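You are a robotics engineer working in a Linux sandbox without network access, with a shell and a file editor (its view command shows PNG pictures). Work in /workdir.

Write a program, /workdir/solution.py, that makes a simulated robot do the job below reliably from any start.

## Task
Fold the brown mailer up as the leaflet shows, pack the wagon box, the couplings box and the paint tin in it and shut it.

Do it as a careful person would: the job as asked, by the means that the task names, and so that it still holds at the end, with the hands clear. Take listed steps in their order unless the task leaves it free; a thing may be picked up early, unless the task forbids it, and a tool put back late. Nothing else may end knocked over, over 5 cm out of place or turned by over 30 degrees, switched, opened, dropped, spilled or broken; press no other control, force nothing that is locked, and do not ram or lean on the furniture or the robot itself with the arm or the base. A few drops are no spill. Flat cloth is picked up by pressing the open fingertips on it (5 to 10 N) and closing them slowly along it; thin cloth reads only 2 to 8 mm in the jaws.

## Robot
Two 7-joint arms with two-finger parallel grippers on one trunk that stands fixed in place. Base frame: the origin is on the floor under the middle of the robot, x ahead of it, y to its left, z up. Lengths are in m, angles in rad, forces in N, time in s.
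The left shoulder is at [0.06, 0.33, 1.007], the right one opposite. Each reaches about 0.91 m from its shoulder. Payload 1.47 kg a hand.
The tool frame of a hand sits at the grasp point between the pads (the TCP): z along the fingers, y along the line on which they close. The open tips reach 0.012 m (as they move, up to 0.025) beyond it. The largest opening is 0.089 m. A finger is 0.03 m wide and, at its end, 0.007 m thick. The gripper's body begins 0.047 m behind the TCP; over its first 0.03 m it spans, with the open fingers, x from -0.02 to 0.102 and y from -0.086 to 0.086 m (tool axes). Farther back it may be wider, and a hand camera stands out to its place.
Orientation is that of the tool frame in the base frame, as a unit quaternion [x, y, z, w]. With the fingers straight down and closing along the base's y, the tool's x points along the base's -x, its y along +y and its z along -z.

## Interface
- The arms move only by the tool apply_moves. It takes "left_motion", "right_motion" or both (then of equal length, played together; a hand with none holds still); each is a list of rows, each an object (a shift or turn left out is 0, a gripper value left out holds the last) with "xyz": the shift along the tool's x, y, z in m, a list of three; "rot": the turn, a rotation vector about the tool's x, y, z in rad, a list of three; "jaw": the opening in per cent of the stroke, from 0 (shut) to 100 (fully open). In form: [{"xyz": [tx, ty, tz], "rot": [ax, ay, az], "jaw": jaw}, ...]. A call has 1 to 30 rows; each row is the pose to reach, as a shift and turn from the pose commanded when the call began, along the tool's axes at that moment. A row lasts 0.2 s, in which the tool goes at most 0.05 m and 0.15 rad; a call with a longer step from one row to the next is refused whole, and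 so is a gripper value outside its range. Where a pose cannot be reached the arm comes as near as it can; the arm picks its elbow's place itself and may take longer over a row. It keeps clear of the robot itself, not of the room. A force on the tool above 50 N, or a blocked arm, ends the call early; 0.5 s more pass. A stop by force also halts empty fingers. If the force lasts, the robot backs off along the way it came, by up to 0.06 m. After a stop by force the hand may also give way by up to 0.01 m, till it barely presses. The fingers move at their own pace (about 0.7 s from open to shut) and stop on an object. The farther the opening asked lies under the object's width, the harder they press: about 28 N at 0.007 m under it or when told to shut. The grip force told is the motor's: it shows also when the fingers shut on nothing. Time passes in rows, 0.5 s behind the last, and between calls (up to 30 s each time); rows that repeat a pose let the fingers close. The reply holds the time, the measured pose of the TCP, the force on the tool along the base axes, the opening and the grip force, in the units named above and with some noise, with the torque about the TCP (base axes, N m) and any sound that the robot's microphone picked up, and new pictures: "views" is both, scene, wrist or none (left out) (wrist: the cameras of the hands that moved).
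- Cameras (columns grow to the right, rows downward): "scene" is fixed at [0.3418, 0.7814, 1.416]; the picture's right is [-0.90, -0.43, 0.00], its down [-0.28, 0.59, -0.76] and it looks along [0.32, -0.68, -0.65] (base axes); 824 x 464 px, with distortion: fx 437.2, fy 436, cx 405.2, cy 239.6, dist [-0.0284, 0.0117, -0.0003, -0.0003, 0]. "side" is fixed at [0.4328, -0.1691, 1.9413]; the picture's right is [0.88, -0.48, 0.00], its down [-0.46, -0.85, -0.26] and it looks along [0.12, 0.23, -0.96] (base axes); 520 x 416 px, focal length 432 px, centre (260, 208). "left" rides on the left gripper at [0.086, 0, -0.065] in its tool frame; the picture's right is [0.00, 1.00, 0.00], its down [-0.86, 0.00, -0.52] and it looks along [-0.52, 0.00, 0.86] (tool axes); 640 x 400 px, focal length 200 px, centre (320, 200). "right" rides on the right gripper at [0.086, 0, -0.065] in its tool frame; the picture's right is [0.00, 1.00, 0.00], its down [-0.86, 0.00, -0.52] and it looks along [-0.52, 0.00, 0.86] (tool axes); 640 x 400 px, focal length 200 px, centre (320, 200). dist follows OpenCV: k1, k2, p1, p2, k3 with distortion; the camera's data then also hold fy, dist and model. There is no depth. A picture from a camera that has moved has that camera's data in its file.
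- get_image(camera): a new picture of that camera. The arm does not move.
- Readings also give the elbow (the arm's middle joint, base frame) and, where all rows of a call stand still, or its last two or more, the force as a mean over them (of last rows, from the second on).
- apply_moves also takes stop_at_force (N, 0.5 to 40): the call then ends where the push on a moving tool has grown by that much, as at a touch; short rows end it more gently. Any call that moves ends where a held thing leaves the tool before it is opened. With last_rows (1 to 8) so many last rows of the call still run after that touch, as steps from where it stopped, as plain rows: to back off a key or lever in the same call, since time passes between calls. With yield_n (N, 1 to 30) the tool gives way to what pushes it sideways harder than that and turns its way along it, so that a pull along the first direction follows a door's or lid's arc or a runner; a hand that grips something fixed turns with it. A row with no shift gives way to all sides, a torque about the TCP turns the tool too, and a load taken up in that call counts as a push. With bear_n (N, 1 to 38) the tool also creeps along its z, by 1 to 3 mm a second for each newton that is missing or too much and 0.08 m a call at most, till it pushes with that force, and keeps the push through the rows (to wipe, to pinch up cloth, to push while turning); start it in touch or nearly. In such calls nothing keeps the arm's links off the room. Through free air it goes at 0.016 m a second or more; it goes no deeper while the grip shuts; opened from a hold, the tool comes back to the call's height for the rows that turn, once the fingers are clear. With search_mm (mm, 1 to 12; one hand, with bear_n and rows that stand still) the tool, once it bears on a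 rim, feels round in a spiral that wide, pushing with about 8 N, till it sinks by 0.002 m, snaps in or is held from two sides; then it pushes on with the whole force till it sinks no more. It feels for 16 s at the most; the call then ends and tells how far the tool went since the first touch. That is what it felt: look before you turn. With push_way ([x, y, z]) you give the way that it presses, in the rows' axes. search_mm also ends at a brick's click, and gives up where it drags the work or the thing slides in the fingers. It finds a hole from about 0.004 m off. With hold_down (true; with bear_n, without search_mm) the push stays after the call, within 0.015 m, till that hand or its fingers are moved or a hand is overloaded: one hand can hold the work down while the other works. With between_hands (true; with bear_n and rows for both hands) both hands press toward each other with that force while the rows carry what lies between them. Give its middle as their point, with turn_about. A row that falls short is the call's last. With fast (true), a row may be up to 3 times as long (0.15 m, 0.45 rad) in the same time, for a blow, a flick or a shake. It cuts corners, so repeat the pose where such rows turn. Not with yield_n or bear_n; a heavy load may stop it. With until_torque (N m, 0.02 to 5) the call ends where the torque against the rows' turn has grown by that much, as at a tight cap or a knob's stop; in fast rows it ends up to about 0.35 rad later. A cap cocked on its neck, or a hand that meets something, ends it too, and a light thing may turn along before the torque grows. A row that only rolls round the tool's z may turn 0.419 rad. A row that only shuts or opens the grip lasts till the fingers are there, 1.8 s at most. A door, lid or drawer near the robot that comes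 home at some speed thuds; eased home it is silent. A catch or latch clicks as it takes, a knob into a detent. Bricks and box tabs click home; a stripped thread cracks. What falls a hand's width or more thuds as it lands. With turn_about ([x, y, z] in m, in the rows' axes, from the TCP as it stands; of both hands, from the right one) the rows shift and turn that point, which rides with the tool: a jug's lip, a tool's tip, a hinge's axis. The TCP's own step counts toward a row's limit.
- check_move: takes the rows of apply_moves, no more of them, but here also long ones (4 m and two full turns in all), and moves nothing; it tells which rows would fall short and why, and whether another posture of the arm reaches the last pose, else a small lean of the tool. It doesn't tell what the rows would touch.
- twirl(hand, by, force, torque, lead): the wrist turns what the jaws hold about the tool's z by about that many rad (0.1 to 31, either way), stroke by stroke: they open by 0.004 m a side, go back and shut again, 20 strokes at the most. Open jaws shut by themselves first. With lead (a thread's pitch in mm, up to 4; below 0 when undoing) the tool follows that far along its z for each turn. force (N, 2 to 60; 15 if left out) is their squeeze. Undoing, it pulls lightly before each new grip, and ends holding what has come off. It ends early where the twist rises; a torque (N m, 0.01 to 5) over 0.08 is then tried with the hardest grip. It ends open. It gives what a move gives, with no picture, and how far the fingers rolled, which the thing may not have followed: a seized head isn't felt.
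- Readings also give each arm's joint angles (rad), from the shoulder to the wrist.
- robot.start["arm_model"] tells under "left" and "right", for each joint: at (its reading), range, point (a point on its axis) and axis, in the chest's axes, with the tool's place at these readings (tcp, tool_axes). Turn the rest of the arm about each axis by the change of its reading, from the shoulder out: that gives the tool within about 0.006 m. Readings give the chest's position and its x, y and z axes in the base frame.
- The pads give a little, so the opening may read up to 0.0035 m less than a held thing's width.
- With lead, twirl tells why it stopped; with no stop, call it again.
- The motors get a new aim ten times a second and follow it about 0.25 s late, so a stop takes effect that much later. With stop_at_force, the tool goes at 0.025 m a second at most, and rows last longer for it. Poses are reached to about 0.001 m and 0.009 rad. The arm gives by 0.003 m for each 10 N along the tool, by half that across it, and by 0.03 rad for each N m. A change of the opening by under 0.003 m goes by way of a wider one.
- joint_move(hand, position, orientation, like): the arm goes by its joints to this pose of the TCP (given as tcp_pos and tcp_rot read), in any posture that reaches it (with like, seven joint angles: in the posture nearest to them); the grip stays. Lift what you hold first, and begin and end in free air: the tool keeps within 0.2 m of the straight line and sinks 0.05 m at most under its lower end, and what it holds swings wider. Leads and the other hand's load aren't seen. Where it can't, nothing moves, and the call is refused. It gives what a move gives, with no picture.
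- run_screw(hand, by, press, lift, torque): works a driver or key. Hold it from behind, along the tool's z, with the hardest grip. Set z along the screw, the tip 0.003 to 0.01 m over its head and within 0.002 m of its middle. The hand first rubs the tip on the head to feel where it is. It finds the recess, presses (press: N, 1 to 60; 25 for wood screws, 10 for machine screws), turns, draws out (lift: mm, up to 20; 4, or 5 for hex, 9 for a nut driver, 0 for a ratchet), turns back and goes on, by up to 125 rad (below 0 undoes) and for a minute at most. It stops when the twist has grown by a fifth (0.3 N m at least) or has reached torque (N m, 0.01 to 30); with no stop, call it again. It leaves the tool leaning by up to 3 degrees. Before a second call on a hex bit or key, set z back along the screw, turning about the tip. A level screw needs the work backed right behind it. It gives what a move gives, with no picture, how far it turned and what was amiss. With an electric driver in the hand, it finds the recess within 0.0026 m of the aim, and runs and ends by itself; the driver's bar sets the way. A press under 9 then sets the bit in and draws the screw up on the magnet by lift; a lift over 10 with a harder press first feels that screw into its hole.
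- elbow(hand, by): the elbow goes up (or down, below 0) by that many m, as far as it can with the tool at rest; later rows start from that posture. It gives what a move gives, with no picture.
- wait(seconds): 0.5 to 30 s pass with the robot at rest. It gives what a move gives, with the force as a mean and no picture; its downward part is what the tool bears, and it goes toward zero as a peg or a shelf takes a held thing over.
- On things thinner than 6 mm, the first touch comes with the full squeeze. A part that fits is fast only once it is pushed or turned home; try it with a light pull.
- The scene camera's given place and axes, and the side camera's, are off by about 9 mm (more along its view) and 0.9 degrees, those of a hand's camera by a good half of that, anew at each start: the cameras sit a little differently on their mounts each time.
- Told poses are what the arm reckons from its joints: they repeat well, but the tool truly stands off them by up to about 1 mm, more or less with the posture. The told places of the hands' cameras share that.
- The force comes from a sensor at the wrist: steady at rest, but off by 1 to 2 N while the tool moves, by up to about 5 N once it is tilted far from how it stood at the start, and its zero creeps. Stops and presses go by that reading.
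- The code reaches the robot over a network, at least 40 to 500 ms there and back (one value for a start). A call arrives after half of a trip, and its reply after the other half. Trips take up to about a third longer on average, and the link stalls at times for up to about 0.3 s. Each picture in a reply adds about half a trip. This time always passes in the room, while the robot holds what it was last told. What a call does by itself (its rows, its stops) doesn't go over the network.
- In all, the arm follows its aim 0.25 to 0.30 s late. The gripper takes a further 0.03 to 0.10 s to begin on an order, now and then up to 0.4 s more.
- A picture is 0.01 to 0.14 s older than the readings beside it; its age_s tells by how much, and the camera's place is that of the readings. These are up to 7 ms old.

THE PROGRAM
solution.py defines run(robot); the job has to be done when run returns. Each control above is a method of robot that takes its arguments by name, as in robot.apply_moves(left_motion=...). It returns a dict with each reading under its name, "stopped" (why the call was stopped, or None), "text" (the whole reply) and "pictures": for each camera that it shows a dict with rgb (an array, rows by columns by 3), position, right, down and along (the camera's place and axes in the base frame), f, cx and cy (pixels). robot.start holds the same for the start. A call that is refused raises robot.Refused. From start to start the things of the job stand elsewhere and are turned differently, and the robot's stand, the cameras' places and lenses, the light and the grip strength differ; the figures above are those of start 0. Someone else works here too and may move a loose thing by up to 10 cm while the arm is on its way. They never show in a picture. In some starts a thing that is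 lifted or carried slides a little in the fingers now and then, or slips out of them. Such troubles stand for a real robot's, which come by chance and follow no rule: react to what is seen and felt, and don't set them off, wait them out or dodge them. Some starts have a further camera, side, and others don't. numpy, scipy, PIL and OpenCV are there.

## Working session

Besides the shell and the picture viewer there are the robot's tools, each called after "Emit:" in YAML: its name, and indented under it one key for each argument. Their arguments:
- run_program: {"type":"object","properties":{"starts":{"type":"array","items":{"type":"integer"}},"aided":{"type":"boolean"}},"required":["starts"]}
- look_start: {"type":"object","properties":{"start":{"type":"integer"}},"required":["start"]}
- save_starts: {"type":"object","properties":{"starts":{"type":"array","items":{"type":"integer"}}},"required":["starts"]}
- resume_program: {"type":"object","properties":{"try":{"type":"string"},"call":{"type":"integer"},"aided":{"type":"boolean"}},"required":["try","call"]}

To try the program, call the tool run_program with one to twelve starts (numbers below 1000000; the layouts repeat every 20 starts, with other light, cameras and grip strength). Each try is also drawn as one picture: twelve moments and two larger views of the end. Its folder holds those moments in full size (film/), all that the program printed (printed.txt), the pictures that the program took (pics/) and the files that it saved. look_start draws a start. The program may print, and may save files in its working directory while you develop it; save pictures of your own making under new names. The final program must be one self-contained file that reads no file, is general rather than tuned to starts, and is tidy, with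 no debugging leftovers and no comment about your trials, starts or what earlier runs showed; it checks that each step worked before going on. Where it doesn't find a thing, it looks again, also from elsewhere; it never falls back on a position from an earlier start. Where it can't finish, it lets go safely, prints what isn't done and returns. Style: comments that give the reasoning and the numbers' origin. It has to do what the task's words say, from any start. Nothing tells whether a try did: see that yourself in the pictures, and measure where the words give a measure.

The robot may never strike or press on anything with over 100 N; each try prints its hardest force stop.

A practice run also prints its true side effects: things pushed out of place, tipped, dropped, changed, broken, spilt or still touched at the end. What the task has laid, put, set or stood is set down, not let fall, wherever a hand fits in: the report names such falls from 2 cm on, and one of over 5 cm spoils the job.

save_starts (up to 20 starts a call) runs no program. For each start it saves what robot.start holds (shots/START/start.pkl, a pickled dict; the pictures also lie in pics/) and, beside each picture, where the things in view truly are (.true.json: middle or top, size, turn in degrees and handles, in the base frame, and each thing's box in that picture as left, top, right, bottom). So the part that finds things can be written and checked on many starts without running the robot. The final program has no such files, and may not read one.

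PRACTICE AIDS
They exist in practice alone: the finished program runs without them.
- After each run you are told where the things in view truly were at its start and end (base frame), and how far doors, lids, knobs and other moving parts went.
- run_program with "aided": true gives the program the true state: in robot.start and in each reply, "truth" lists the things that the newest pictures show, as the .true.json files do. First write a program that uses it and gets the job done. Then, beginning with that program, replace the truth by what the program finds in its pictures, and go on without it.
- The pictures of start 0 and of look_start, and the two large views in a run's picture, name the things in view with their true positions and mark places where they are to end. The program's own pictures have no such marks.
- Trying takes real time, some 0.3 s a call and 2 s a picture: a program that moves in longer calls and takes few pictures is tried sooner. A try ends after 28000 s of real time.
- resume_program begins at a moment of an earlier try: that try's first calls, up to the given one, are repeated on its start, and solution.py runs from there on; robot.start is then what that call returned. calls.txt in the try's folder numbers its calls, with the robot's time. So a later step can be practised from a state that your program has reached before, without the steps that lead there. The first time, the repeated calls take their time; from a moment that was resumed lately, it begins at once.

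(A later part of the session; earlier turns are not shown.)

Emit:
run_program:
  starts: [7,2,12,14]
  aided: true

```text
start 7: the program ran to its end; ended at 305 s after 85 calls; force stops 0; side effects: none; picture: runs/034_start7/film.png
truly, at the start (base frame, m): brown mailer middle [0.361, 0.179, 0.741], turned -74.0 degrees; wagon box middle [0.565, -0.185, 0.761], turned 157.0 degrees; brown mailer inside top [0.365, 0.18, 0.743], turned -74.0 degrees; couplings box middle [0.592, -0.109, 0.756], turned 146.0 degrees; paint tin middle [0.643, -0.051, 0.761], turned 153.0 degrees; brown mailer back wall middle [0.445, 0.203, 0.741], turned to -0.0 degrees (shut 90.0, open 0.0); brown mailer left back ear middle [0.412, 0.313, 0.741], turned to 0.0 degrees (shut 90.0, open 0.0); brown mailer lid middle [0.527, 0.226, 0.741], turned to -0.0 degrees (shut 90.0, open 0.0); brown mailer left outer wall middle [0.327, 0.298, 0.741], turned to -0.0 degrees (shut 90.0, open 0.0); brown mailer right back ear middle [0.475, 0.092, 0.741], turned to 0.0 degrees (shut 90.0, open 0.0); brown mailer right inner wall middle [0.413, -0.005, 0.741], turned to 0.0 degrees (shut 90.0, open 0.0); brown mailer front wall middle [0.278, 0.155, 0.741], turned to 0.0 degrees (shut 90.0, open 0.0); brown mailer left lid wing middle [0.499, 0.327, 0.741], turned to 0.0 degrees (shut 90.0, open 0.0); brown mailer right outer wall middle [0.395, 0.059, 0.741], turned to -0.0 degrees (shut 90.0, open 0.0); goods board middle [0.599, -0.118, 0.743], turned 153.0 degrees; brown mailer left wall top middle [0.318, 0.331, 0.741], turned to 0.0 degrees (shut 90.0, open 0.0)
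truly, at the end (base frame, m): brown mailer middle [0.423, 0.219, 0.741], turned -91.0 degrees; wagon box middle [0.565, -0.185, 0.761], turned 157.0 degrees; brown mailer inside top [0.427, 0.219, 0.743], turned -91.0 degrees; couplings box middle [0.592, -0.109, 0.756], turned 146.0 degrees; paint tin middle [0.643, -0.051, 0.761], turned 153.0 degrees; brown mailer left lid wing middle [0.511, 0.322, 0.854], turned to -0.0 degrees (shut 90.0, open 0.0); brown mailer right lid wing middle [0.509, 0.113, 0.854], turned to -0.1 degrees (shut 90.0, open 0.0); brown mailer right inner wall middle [0.421, 0.028, 0.742], turned to -0.0 degrees (shut 90.0, open 0.0); brown mailer left inner wall middle [0.425, 0.41, 0.742], turned to 0.1 degrees (shut 90.0, open 0.0); brown mailer right wall top middle [0.421, 0.061, 0.742], turned to 1.1 degrees (shut 90.0, open 0.0); brown mailer left wall top middle [0.425, 0.377, 0.742], turned to 0.1 degrees (shut 90.0, open 0.0); brown mailer left back ear middle [0.467, 0.312, 0.777], turned to 81.1 degrees (shut 90.0, open 0.0); brown mailer left front ear middle [0.385, 0.311, 0.776], turned to 86.6 degrees (shut 90.0, open 0.0); brown mailer right front ear middle [0.382, 0.126, 0.776], turned to 81.8 degrees (shut 90.0, open 0.0); brown mailer right back ear middle [0.465, 0.125, 0.777], turned to 81.4 degrees (shut 90.0, open 0.0); brown mailer left outer wall middle [0.425, 0.343, 0.742], turned to 0.0 degrees (shut 90.0, open 0.0)
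truly, parts that move: brown mailer back wall turns from 90 (shut) to 0 (open) degrees: -0 at the start, -0 to 133.7 on the way, 70.7 at the end; brown mailer left back ear turns from 90 (shut) to 0 (open) degrees: 0 at the start, -0.2 to 148.6 on the way, 81.1 at the end; brown mailer lid turns from 90 (shut) to 0 (open) degrees: -0 at the start, -0.1 to 22.8 on the way, 8.9 at the end; brown mailer left outer wall turns from 90 (shut) to 0 (open) degrees: -0 at the start, -0 to 0.1 on the way, 0 at the end; brown mailer right back ear turns from 90 (shut) to 0 (open) degrees: 0 at the start, -0.3 to 149.1 on the way, 81.4 at the end; brown mailer right inner wall turns from 90 (shut) to 0 (open) degrees: 0 at the start, 0 to 0 on the way, -0 at the end; brown mailer front wall turns from 90 (shut) to 0 (open) degrees: 0 at the start, 0 to 136.1 on the way, 75.9 at the end; brown mailer left lid wing turns from 90 (shut) to 0 (open) degrees: 0 at the start, 0 to 0 on the way, -0 at the end

start 2: the program ran to its end; ended at 227 s after 78 calls; force stops 0; side effects: none; picture: runs/034_start2/film.png
truly, at the start (base frame, m): brown mailer middle [0.345, 0.181, 0.741], turned -78.0 degrees; wagon box middle [0.347, -0.136, 0.761], turned 90.0 degrees; brown mailer inside top [0.349, 0.181, 0.743], turned -78.0 degrees; couplings box middle [0.427, -0.131, 0.756], turned 79.0 degrees; paint tin middle [0.501, -0.156, 0.761], turned 86.0 degrees; goods board middle [0.422, -0.141, 0.743], turned 86.0 degrees; brown mailer back wall middle [0.431, 0.199, 0.741], turned to -0.0 degrees (shut 90.0, open 0.0); brown mailer lid middle [0.514, 0.216, 0.741], turned to -0.0 degrees (shut 90.0, open 0.0); brown mailer left back ear middle [0.406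, 0.311, 0.741], turned to 0.0 degrees (shut 90.0, open 0.0); brown mailer right inner wall middle [0.385, -0.006, 0.741], turned to 0.0 degrees (shut 90.0, open 0.0); brown mailer right back ear middle [0.453, 0.086, 0.741], turned to 0.0 degrees (shut 90.0, open 0.0); brown mailer left outer wall middle [0.32, 0.302, 0.741], turned to -0.0 degrees (shut 90.0, open 0.0); brown mailer left lid wing middle [0.493, 0.318, 0.741], turned to 0.0 degrees (shut 90.0, open 0.0); brown mailer right outer wall middle [0.371, 0.059, 0.741], turned to -0.0 degrees (shut 90.0, open 0.0); brown mailer right lid wing middle [0.536, 0.114, 0.741], turned to 0.0 degrees (shut 90.0, open 0.0); brown mailer front wall middle [0.26, 0.163, 0.741], turned to 0.0 degrees (shut 90.0, open 0.0)
truly, at the end (base frame, m): brown mailer middle [0.428, 0.21, 0.741], turned -92.0 degrees; wagon box middle [0.347, -0.136, 0.761], turned 90.0 degrees; brown mailer inside top [0.432, 0.21, 0.743], turned -92.0 degrees; couplings box middle [0.427, -0.131, 0.756], turned 79.0 degrees; paint tin middle [0.501, -0.156, 0.761], turned 86.0 degrees; brown mailer left lid wing middle [0.504, 0.312, 0.856], turned to 11.0 degrees (shut 90.0, open 0.0); brown mailer right lid wing middle [0.503, 0.103, 0.856], turned to -0.4 degrees (shut 90.0, open 0.0); brown mailer right inner wall middle [0.422, 0.019, 0.742], turned to -0.0 degrees (shut 90.0, open 0.0); brown mailer left inner wall middle [0.434, 0.401, 0.742], turned to 0.0 degrees (shut 90.0, open 0.0); goods board middle [0.422, -0.141, 0.743], turned 86.0 degrees; brown mailer right wall top middle [0.423, 0.052, 0.742], turned to 0.9 degrees (shut 90.0, open 0.0); brown mailer left wall top middle [0.433, 0.368, 0.742], turned to 0.3 degrees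 (shut 90.0, open 0.0); brown mailer left back ear middle [0.471, 0.304, 0.776], turned to 78.5 degrees (shut 90.0, open 0.0); brown mailer right front ear middle [0.387, 0.119, 0.775], turned to 84.5 degrees (shut 90.0, open 0.0); brown mailer right back ear middle [0.466, 0.116, 0.776], turned to 83.1 degrees (shut 90.0, open 0.0); brown mailer left front ear middle [0.392, 0.302, 0.775], turned to 87.0 degrees (shut 90.0, open 0.0)
truly, parts that move: brown mailer back wall turns from 90 (shut) to 0 (open) degrees: -0 at the start, -0 to 138.4 on the way, 74.6 at the end; brown mailer lid turns from 90 (shut) to 0 (open) degrees: -0 at the start, -0 to 27.8 on the way, 10.5 at the end; brown mailer left back ear turns from 90 (shut) to 0 (open) degrees: 0 at the start, -0.8 to 143.9 on the way, 78.5 at the end; brown mailer right inner wall turns from 90 (shut) to 0 (open) degrees: 0 at the start, 0 to 0 on the way, -0 at the end; brown mailer right back ear turns from 90 (shut) to 0 (open) degrees: 0 at the start, -5.7 to 151.3 on the way, 83.1 at the end; brown mailer left outer wall turns from 90 (shut) to 0 (open) degrees: -0 at the start, -0 to 0.4 on the way, 0 at the end; brown mailer left lid wing turns from 90 (shut) to 0 (open) degrees: 0 at the start, 0 to 11.1 on the way, 11 at the end; brown mailer right outer wall turns from 90 (shut) to 0 (open) degrees: -0 at the start, -0.1 to 0.8 on the way, 0.1 at the end

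start 12: the program ran to its end; ended at 20 s after 11 calls; force stops 0; side effects: mailer is still touched; picture: runs/034_start12/film.png
truly, at the start (base frame, m): brown mailer middle [0.374, 0.158, 0.741], turned -105.0 degrees; wagon box middle [0.585, -0.089, 0.761], turned 19.0 degrees; brown mailer inside top [0.378, 0.157, 0.743], turned -105.0 degrees; couplings box middle [0.615, -0.164, 0.756], turned 8.0 degrees; paint tin middle [0.615, -0.242, 0.761], turned 15.0 degrees; brown mailer left lid wing middle [0.569, 0.213, 0.741], turned to 0.0 degrees (shut 90.0, open 0.0); brown mailer tuck flap middle [0.619, 0.091, 0.741], turned to -0.0 degrees (shut 90.0, open 0.0); brown mailer lid middle [0.541, 0.113, 0.741], turned to -0.0 degrees (shut 90.0, open 0.0); mailer leaflet middle [0.859, 0.23, 0.873], turned -96.0 degrees; brown mailer left back ear middle [0.487, 0.246, 0.741], turned to 0.0 degrees (shut 90.0, open 0.0); brown mailer back wall middle [0.458, 0.135, 0.741], turned to -0.0 degrees (shut 90.0, open 0.0); brown mailer left outer wall middle [0.407, 0.278, 0.741], turned to -0.0 degrees (shut 90.0, open 0.0); brown mailer left wall top middle [0.416, 0.31, 0.741], turned to 0.0 degrees (shut 90.0, open 0.0); brown mailer right lid wing middle [0.513, 0.012, 0.741], turned to 0.0 degrees (shut 90.0, open 0.0); brown mailer left inner wall middle [0.425, 0.343, 0.741], turned to 0.0 degrees (shut 90.0, open 0.0); goods board middle [0.604, -0.162, 0.743], turned 15.0 degrees
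truly, at the end (base frame, m): brown mailer middle [0.374, 0.158, 0.741], turned -105.0 degrees; wagon box middle [0.585, -0.089, 0.761], turned 19.0 degrees; brown mailer inside top [0.378, 0.157, 0.743], turned -105.0 degrees; couplings box middle [0.615, -0.164, 0.756], turned 8.0 degrees; paint tin middle [0.615, -0.242, 0.761], turned 15.0 degrees; brown mailer front wall middle [0.291, 0.181, 0.744], turned to 5.5 degrees (shut 90.0, open 0.0); brown mailer back wall middle [0.458, 0.135, 0.741], turned to 0.0 degrees (shut 90.0, open 0.0); brown mailer right front ear middle [0.261, 0.07, 0.744], turned to 0.0 degrees (shut 90.0, open 0.0); brown mailer right outer wall middle [0.342, 0.039, 0.742], turned to 0.0 degrees (shut 90.0, open 0.0); brown mailer right back ear middle [0.427, 0.025, 0.742], turned to 0.0 degrees (shut 90.0, open 0.0); brown mailer right wall top middle [0.333, 0.006, 0.742], turned to -0.0 degrees (shut 90.0, open 0.0); brown mailer lid middle [0.541, 0.113, 0.742], turned to -0.0 degrees (shut 90.0, open 0.0); brown mailer left outer wall middle [0.407, 0.278, 0.742], turned to 0.0 degrees (shut 90.0, open 0.0); brown mailer left front ear middle [0.322, 0.292, 0.744], turned to -0.0 degrees (shut 90.0, open 0.0); brown mailer left back ear middle [0.487, 0.246, 0.742], turned to 0.0 degrees (shut 90.0, open 0.0); brown mailer right inner wall middle [0.324, -0.026, 0.742], turned to -0.0 degrees (shut 90.0, open 0.0)
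truly, parts that move: brown mailer left lid wing turns from 90 (shut) to 0 (open) degrees: 0 at the start, 0 to 0 on the way, 0 at the end; brown mailer tuck flap turns from 90 (shut) to 0 (open) degrees: -0 at the start, -0 to -0 on the way, -0 at the end; brown mailer lid turns from 90 (shut) to 0 (open) degrees: -0 at the start, -0 to -0 on the way, -0 at the end; brown mailer left back ear turns from 90 (shut) to 0 (open) degrees: 0 at the start, 0 to 0 on the way, 0 at the end; brown mailer back wall turns from 90 (shut) to 0 (open) degrees: -0 at the start, -0 to -0 on the way, 0 at the end; brown mailer left outer wall turns from 90 (shut) to 0 (open) degrees: -0 at the start, -0 to -0 on the way, 0 at the end; brown mailer left wall top turns from 90 (shut) to 0 (open) degrees: 0 at the start, 0 to 0 on the way, 0 at the end; brown mailer right lid wing turns from 90 (shut) to 0 (open) degrees: 0 at the start, 0 to 0 on the way, 0 at the end

start 14: the program ran to its end; ended at 82 s after 22 calls; force stops 0; side effects: mailer is still touched; picture: runs/034_start14/film.png
truly, at the start (base frame, m): brown mailer middle [0.345, 0.206, 0.741], turned -93.0 degrees; wagon box middle [0.627, -0.017, 0.761], turned 22.0 degrees; brown mailer inside top [0.349, 0.206, 0.743], turned -93.0 degrees; couplings box middle [0.662, -0.09, 0.756], turned 11.0 degrees; paint tin middle [0.666, -0.167, 0.761], turned 18.0 degrees; brown mailer back wall middle [0.432, 0.201, 0.741], turned to -0.0 degrees (shut 90.0, open 0.0); goods board middle [0.651, -0.088, 0.743], turned 18.0 degrees; brown mailer left back ear middle [0.437, 0.316, 0.741], turned to 0.0 degrees (shut 90.0, open 0.0); brown mailer right inner wall middle [0.334, 0.015,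 0.741], turned to 0.0 degrees (shut 90.0, open 0.0); brown mailer lid middle [0.517, 0.196, 0.741], turned to -0.0 degrees (shut 90.0, open 0.0); brown mailer left outer wall middle [0.352, 0.33, 0.741], turned to -0.0 degrees (shut 90.0, open 0.0); brown mailer right back ear middle [0.424, 0.086, 0.741], turned to 0.0 degrees (shut 90.0, open 0.0); brown mailer left lid wing middle [0.524, 0.3, 0.741], turned to 0.0 degrees (shut 90.0, open 0.0); brown mailer front wall middle [0.258, 0.211, 0.741], turned to -0.0 degrees (shut 90.0, open 0.0); brown mailer left wall top middle [0.354, 0.364, 0.741], turned to 0.0 degrees (shut 90.0, open 0.0); brown mailer right outer wall middle [0.338, 0.082, 0.741], turned to -0.0 degrees (shut 90.0, open 0.0)
truly, at the end (base frame, m): brown mailer middle [0.345, 0.206, 0.741], turned -93.0 degrees; wagon box middle [0.627, -0.017, 0.761], turned 22.0 degrees; brown mailer inside top [0.349, 0.206, 0.743], turned -93.0 degrees; couplings box middle [0.662, -0.09, 0.756], turned 11.0 degrees; paint tin middle [0.666, -0.167, 0.761], turned 18.0 degrees; brown mailer back wall middle [0.432, 0.201, 0.741], turned to 0.0 degrees (shut 90.0, open 0.0); brown mailer right outer wall middle [0.338, 0.083, 0.742], turned to 0.1 degrees (shut 90.0, open 0.0); brown mailer right back ear middle [0.424, 0.087, 0.742], turned to 0.1 degrees (shut 90.0, open 0.0); brown mailer front wall middle [0.259, 0.212, 0.745], turned to 6.0 degrees (shut 90.0, open 0.0); brown mailer right wall top middle [0.336, 0.049, 0.742], turned to -0.0 degrees (shut 90.0, open 0.0); brown mailer right front ear middle [0.253, 0.097, 0.745], turned to 0.0 degrees (shut 90.0, open 0.0); brown mailer lid middle [0.517, 0.196, 0.742], turned to -0.0 degrees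 (shut 90.0, open 0.0); brown mailer left outer wall middle [0.353, 0.33, 0.742], turned to 0.0 degrees (shut 90.0, open 0.0); brown mailer left back ear middle [0.438, 0.316, 0.742], turned to 0.0 degrees (shut 90.0, open 0.0); brown mailer right lid wing middle [0.512, 0.092, 0.742], turned to 0.0 degrees (shut 90.0, open 0.0); brown mailer right inner wall middle [0.334, 0.016, 0.742], turned to -0.0 degrees (shut 90.0, open 0.0)
truly, parts that move: brown mailer back wall turns from 90 (shut) to 0 (open) degrees: -0 at the start, -0 to -0 on the way, 0 at the end; brown mailer left back ear turns from 90 (shut) to 0 (open) degrees: 0 at the start, 0 to 0 on the way, 0 at the end; brown mailer right inner wall turns from 90 (shut) to 0 (open) degrees: 0 at the start, 0 to 0 on the way, -0 at the end; brown mailer lid turns from 90 (shut) to 0 (open) degrees: -0 at the start, -0 to -0 on the way, -0 at the end; brown mailer left outer wall turns from 90 (shut) to 0 (open) degrees: -0 at the start, -0 to -0 on the way, 0 at the end; brown mailer right back ear turns from 90 (shut) to 0 (open) degrees: 0 at the start, 0 to 0.1 on the way, 0.1 at the end; brown mailer left lid wing turns from 90 (shut) to 0 (open) degrees: 0 at the start, 0 to 0 on the way, 0 at the end; brown mailer front wall turns from 90 (shut) to 0 (open) degrees: -0 at the start, -0 to 24.5 on the way, 6 at the end
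```

```bash
cd /workdir && ./lg 034 7 | grep -v -E '^(ear|off|grip|moved)' | cut -c1-150 | sed -n '7,40p'; ./lg 034 2 | grep -E '^(over|dwelt|front|back|slid|closed|END|in|TROU)' | cut -c1-170; ./lg 034 12 | tail -6| cut -c1-300; ./lg 034 14 | grep -v dwelt | cut -c1-250
```

```text
in t=26 L e[3.3 10.6 12.9] F[-0.2 6.3 25.5] w0 R e[-0.8 -3.8 -0.6] F[0.1 -5.4 -0.8] w89 | fw=44 M[1 0 1] 0 0 | 
over t=29 L e[3.3 10.5 12.9] F[0.3 6.7 24.5] w0 R e[-0.9 -0.4 3.3] F[1 -2.9 5 ] w10 | fw=135 lfe=-1 rfe=-1 M[1 0 1] 0 0 | 
dwelt t=43 R e[-0.9 -0.4 2.9] F[0.2 -1.8 4.9] w10 | fw=136 lfe=-3 rfe=-3 M[1 0 1] 0 0 | 
dwelt t=57 R e[-0.9 -0.5 2.8] F[0.2 -1.9 4.8] w10 | fw=136 lfe=-3 rfe=-3 M[1 0 1] 0 0 | 
dwelt t=71 R e[-0.8 -0.5 2.8] F[0.1 -2 4.8] w10 | fw=136 lfe=-3 rfe=-3 M[1 0 1] 0 0 | 
dwelt t=85 R e[-1.1 -0.6 2.8] F[0.2 -2 4.9] w10 | fw=136 lfe=-3 rfe=-3 M[1 0 1] 0 0 | 
dwelt t=98 R e[-1.1 -0.7 2.8] F[0.2 -2 4.6] w10 | fw=136 lfe=-3 rfe=-3 M[1 0 1] 0 0 | 
front t=103 L e[-1.1 -0.3 0.2] F[0.1 0 -0.1] w0 R e[0 -0.9 -0.1] F[0.2 -0.2 0.1] w10 | fw=76 lfe=-1 rfe=-1 M[1 -1 2] 0 0 | 
END t=106 L e[0.1 0.4 -0.7] F[0 -0.4 0 ] w0 R e[0.3 -2.4 0.1] F[0.3 -0.2 0.1] w0 | lfe=-1 rfe=-1 M[0 0 2] 0 0 | 
held 0.9 t=122 L e[-1.1 -0.5 0.2] F[0.2 -0.1 -0.3] w89 R e[-3.2 1 9.9] F[-0.6 -1.4 23.7] w0 | fw=76 rfe=-1 rwt=2 M[-1 0 2] 0 0 | 
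pushed t=124 L e[-2.1 4.8 2.7] F[-0.5 7.6 1 ] w89 R e[-3.2 0.9 9.9] F[-0.5 -2 23.8] w0 | fw=76 rfe=-1 rwt=2 M[-1 -1 2] 0 0 | 
28 t=127 L e[-3.2 5.1 2.9] F[-1.2 6.8 2.7] w89 R e[-3.2 0.7 9.9] F[-0.1 -2.2 24.2] w0 | bw=9 fw=76 l=23 rfe=-1 rwt=2 tf=7 M[-1 -2 1] 0 0 | 
25 t=132 L e[-0.6 0.3 0.1] F[0.7 2.4 -0.3] w89 R e[-3.3 0.6 9.9] F[-0.3 -1.7 24 ] w0 | bw=12 fw=76 l=20 rfe=-1 rwt=2 tf=4 M[-1 -3 2] 1 0 | 
90 t=134 L e[-0.6 0.3 0.8] F[0.1 1.2 -0.4] w89 R e[-3.3 0.7 9.9] F[-0.3 -1.4 23.1] w0 | bw=73 fw=76 l=22 rfe=-1 rwt=2 tf=4 M[-1 -3 2] 1 0 | 
over t=137 L e[-0.5 -0.4 1.6] F[0.5 0.6 0.4] w89 R e[-3.3 0.7 9.9] F[0.5 -3 25.3] w0 | bw=121 fw=76 l=19 rfe=-1 rwt=2 tf=3 M[-1 -3 2] 1 0 | 
closed t=139 L e[-0.3 0.5 1.1] F[0.4 0.2 0.2] w0 R e[-3.3 0.7 9.9] F[-0.3 -1.8 23.8] w0 | bw=123 fw=76 l=16 rfe=-1 rwt=2 tf=2 M[-1 -3 2] 1 0 | 
slid t=141 L e[-0.7 0.7 2.3] F[-0.1 1.1 2.2] w0 R e[-3.2 0.8 9.9] F[-0.6 -1.6 23.6] w0 | bw=133 fw=76 l=10 rfe=-1 rwt=2 tf=1 M[-1 -3 1] 1 0 | 
dwelt t=155 L e[-0.7 0.2 2 ] F[0.1 1.4 1.5] w0 | bw=134 fw=76 l=10 rfe=-1 rwt=2 tf=1 M[-1 -3 1] 1 0 | 
dwelt t=169 L e[-0.7 0.2 2 ] F[0 1.1 1.7] w0 | bw=134 fw=76 l=10 rfe=-1 rwt=2 tf=1 M[-1 -3 1] 1 0 | 
dwelt t=183 L e[-0.7 0.2 2 ] F[-0.2 1 1.7] w0 | bw=134 fw=76 l=10 rfe=-1 rwt=2 tf=1 M[-1 -3 1] 1 0 | 
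dwelt t=197 L e[-0.7 0.2 1.9] F[-0.1 1.2 1.3] w0 | bw=134 fw=76 l=10 rfe=-1 rwt=2 tf=1 M[-1 -3 1] 1 0 | 
dwelt t=211 L e[-0.7 0.2 1.9] F[-0.1 1 1.2] w0 | bw=134 fw=76 l=10 rfe=-1 rwt=2 tf=1 M[-1 -3 1] 1 0 | 
back t=216 L e[-0.8 1.1 0.7] F[-0.2 0.1 -0.6] w0 R e[-0.7 -0.3 0 ] F[-0.4 0.9 0.5] w0 | fw=76 l=10 rfe=-1 rwt=1 tf=1 M[-1 -4 2] 1 0 | 
END t=219 L e[1.3 0.9 1 ] F[-0.1 0.1 -0.6] w89 R e[0.1 -0.8 0.5] F[-0.3 0.8 0.5] w0 | l=10 rfe=-1 rwt=1 tf=1 M[0 0 2] 0 0 | 
END t=233 L e[0 1.4 0.5] F[-0.3 -0.2 -0.7] w89 R e[-0.3 -1.1 -0.9] F[0.1 -0.1 -0.1] w0 | lfe=-1 l=9 rfe=-1 rwt=1 tf=1 M[0 0 1] 0 0 | 
END t=270 L e[-0.5 0.5 -0.3] F[-0.6 -0.3 -0.5] w0 R e[0.7 -1.4 -1.5] F[0 0.2 0.6] w0 | lbe=81 lfe=87 rfe=-1 rwt=1 M[0 0 1] 0 0 | 
END t=304 L e[0.5 -0.7 -0.5] F[-0.8 0.1 -0.2] w0 R e[-0.2 -0.2 0 ] F[-0.1 0.9 0.5] w0 | lbe=81 lfe=87 rbe=81 rfe=82 rwt=1 M[0 0 1] 0 0 | 
13:23:25
TROUBLE the right hand fell short ['front_wall:269', 'go:166']
in t=24 L e[3.5 9.7 12.8] F[-1.2 5.2 26.1] w0 R e[-0.9 -2.8 -0.3] F[0.5 -4.9 -0.4] w89 | fw=43 M[0 1 1] 0 0 | 
over t=26 L e[3.5 9.7 12.8] F[-1 5.4 25.8] w0 R e[-0.5 -0.8 4.4] F[2.1 -4.1 10 ] w11 | fw=140 lfe=-9 rfe=-9 M[0 1 1] 0 0 | 
dwelt t=39 R e[-0.7 0.1 3.5] F[1.1 -2 6.7] w10 | fw=142 lfe=-14 rfe=-14 M[0 0 1] 0 0 | 
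dwelt t=52 R e[-0.7 0.1 3.5] F[1.4 -2.2 6.9] w10 | fw=142 lfe=-15 rfe=-15 M[0 0 1] 0 0 | 
dwelt t=66 R e[-0.7 0 3.5] F[1.4 -2.4 6.9] w10 | fw=142 lfe=-15 rfe=-15 M[0 0 1] 0 0 | 
front t=70 L e[-0.8 -0.4 -0.5] F[-0.1 -0.3 -0.7] w0 R e[-0.5 0 -0.2] F[0.2 0.1 0.2] w10 | fw=74 M[0 -1 2] 0 0 | 
END t=72 L e[0 -1.2 0.4] F[-0.1 0.1 0 ] w0 R e[0.4 -0.5 -0.1] F[0 0.2 0.1] w0 | M[0 0 2] 0 0 | 
over t=99 L e[-0.7 -0.2 -0.6] F[0.4 0.7 -0.3] w89 R e[-3.7 0.1 10.9] F[-1.3 -1.8 21.7] w0 | bw=117 fw=74 l=25 rwt=1 tf=3 M[0 -2 2] 1 0 | 
closed t=101 L e[-1 0.3 0.1] F[0 0.7 0 ] w0 R e[-3.7 0.1 10.9] F[-1.1 -1.8 21.8] w0 | bw=119 fw=74 l=21 rwt=1 tf=3 M[0 -2 2] 1 0 | 
slid t=103 L e[1 2.9 3.1] F[0.7 1.7 5.6] w0 R e[-3.7 0.1 10.9] F[-0.9 -1.8 22 ] w0 | bw=137 fw=74 l=13 rbe=-3 rwt=1 tf=1 M[0 -2 1] 1 0 | 
dwelt t=116 L e[0.8 2.3 2.4] F[0.8 1.5 4.4] w0 | bw=138 fw=74 l=13 rbe=-6 rwt=1 tf=1 M[0 -2 1] 1 0 | 
dwelt t=129 L e[0.7 2.3 2.3] F[0.6 1.7 4.1] w0 | bw=138 fw=74 l=13 rbe=-6 rwt=1 tf=1 M[-1 -3 1] 1 0 | 
dwelt t=142 L e[0.7 2.3 2.3] F[0.5 1.9 4 ] w0 | bw=138 fw=74 l=13 rbe=-6 rwt=1 tf=1 M[-1 -3 1] 1 0 | 
back t=147 L e[-0.4 -0.4 -0.1] F[-0.1 0.3 -0.4] w0 R e[0 -0.7 -0.2] F[-0.2 -0.5 -0.2] w0 | fw=74 l=13 rwt=1 tf=1 M[0 -3 1] 1 0 | 
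END t=149 L e[-0.7 -0.5 -0.6] F[0.3 0 -0.2] w89 R e[-0.6 -1.5 0.5] F[-0.1 -0.4 -0.1] w0 | l=13 rwt=1 tf=1 M[0 0 1] 0 0 | 
END t=162 L e[-0.4 -0.2 -0.6] F[-0.3 -0.1 -0.3] w89 R e[-0.7 -0.2 0.1] F[-0.3 0.1 0.2] w0 | l=13 rwt=1 tf=1 M[0 0 1] 0 0 | 
END t=196 L e[0 0.3 -0.6] F[-0.3 -0.4 -0.4] w0 R e[-0.6 0.5 0.9] F[0.2 -0.2 0 ] w0 | llw=11 tf=1 M[0 0 1] 0 0 | 
END t=227 L e[0.7 -0.7 1 ] F[-0.5 0.1 -0.3] w0 R e[0 0.2 -0.3] F[0 -0.1 0 ] w0 | lbe=78 lfe=87 llw=11 rbe=83 rfe=84 M[0 0 1] 0 0 | 
left_elbow: [0.213, 0.3229, 1.262]
right_tcp_pos: [0.2796, 0.1539, 0.7984]
right_tcp_rot: [0.766, 0.589, 0.157, 0.203]
r
TROUBLE the right hand fell short ['front_wall:269', 'go:166']
13:23:25
runs/034_start14
(142, 4)
held -2.8 t=14 L e[2.2 10.3 12.7] F[0.1 4.2 26.9] w0 R e[0.1 -0.3 0.2] F[0 0 0.1] w89 | M[0 0 1] 0 0 | 
pushed t=17 L e[2.2 10.3 12.7] F[0 4.5 26.5] w0 R e[-1.5 -8.7 1.7] F[1.5 -10.9 6.1] w89 | M[0 0 1] 0 0 | 
12 t=18 L e[2.2 10.3 12.7] F[-0.2 4.6 26.6] w0 R e[0.2 -8.8 -2.7] F[1.3 -10.5 -1.5] w89 | fw=12 M[0 0 1] 0 0 | 
25 t=20 L e[2.2 10.4 12.7] F[0.1 4.6 26.4] w0 R e[-0.8 -7.9 -1.2] F[0.7 -9.7 -0.4] w89 | fw=24 M[0 0 1] 0 0 | 
off t=21 L e[2.2 10.4 12.7] F[0 4.4 26.8] w0 R e[0.1 6.6 13.1] F[0.1 0 0.3] w89 | fw=6 M[0 0 1] 0 0 | 
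in t=23 L e[2.2 10.4 12.7] F[0 4.1 27.2] w0 R e[-0.4 10 8.4] F[0 0 0.2] w89 | fw=6 M[0 0 1] 0 0 | 
over t=26 L e[2.1 10.9 12.8] F[0.1 7.2 26.2] w0 R e[-4 2.6 10.1] F[0.9 -9.2 11 ] w11 | fw=6 M[0 0 1] 0 0 | 
time: 81.7
left_tcp_pos: [0.3693, 0.1809, 0.7698]
left_tcp_rot: [0.987, -0.025, -0.158, -0.002]
left_force: [4.0, -0.1, 26.7]
left_wrist_torque: [-0.05, -0.28, 0.01]
left_gripper_width: 0.0
left_grasp_force: 22.2
left_joint angles: [0.276, 0.183, 0.113, 2.436, 0.122, 0.824, 0.244]
left_elbow: [0.159, 0.2958, 1.286]
right_tcp_pos: [0.2519, 0.1825, 0.864]
right_tcp_rot: [0.706, 0.673, 0.152, 0.158]

TROUBLE the right hand fell short ['front_wall:275', 'go:166']
13:23:25
```

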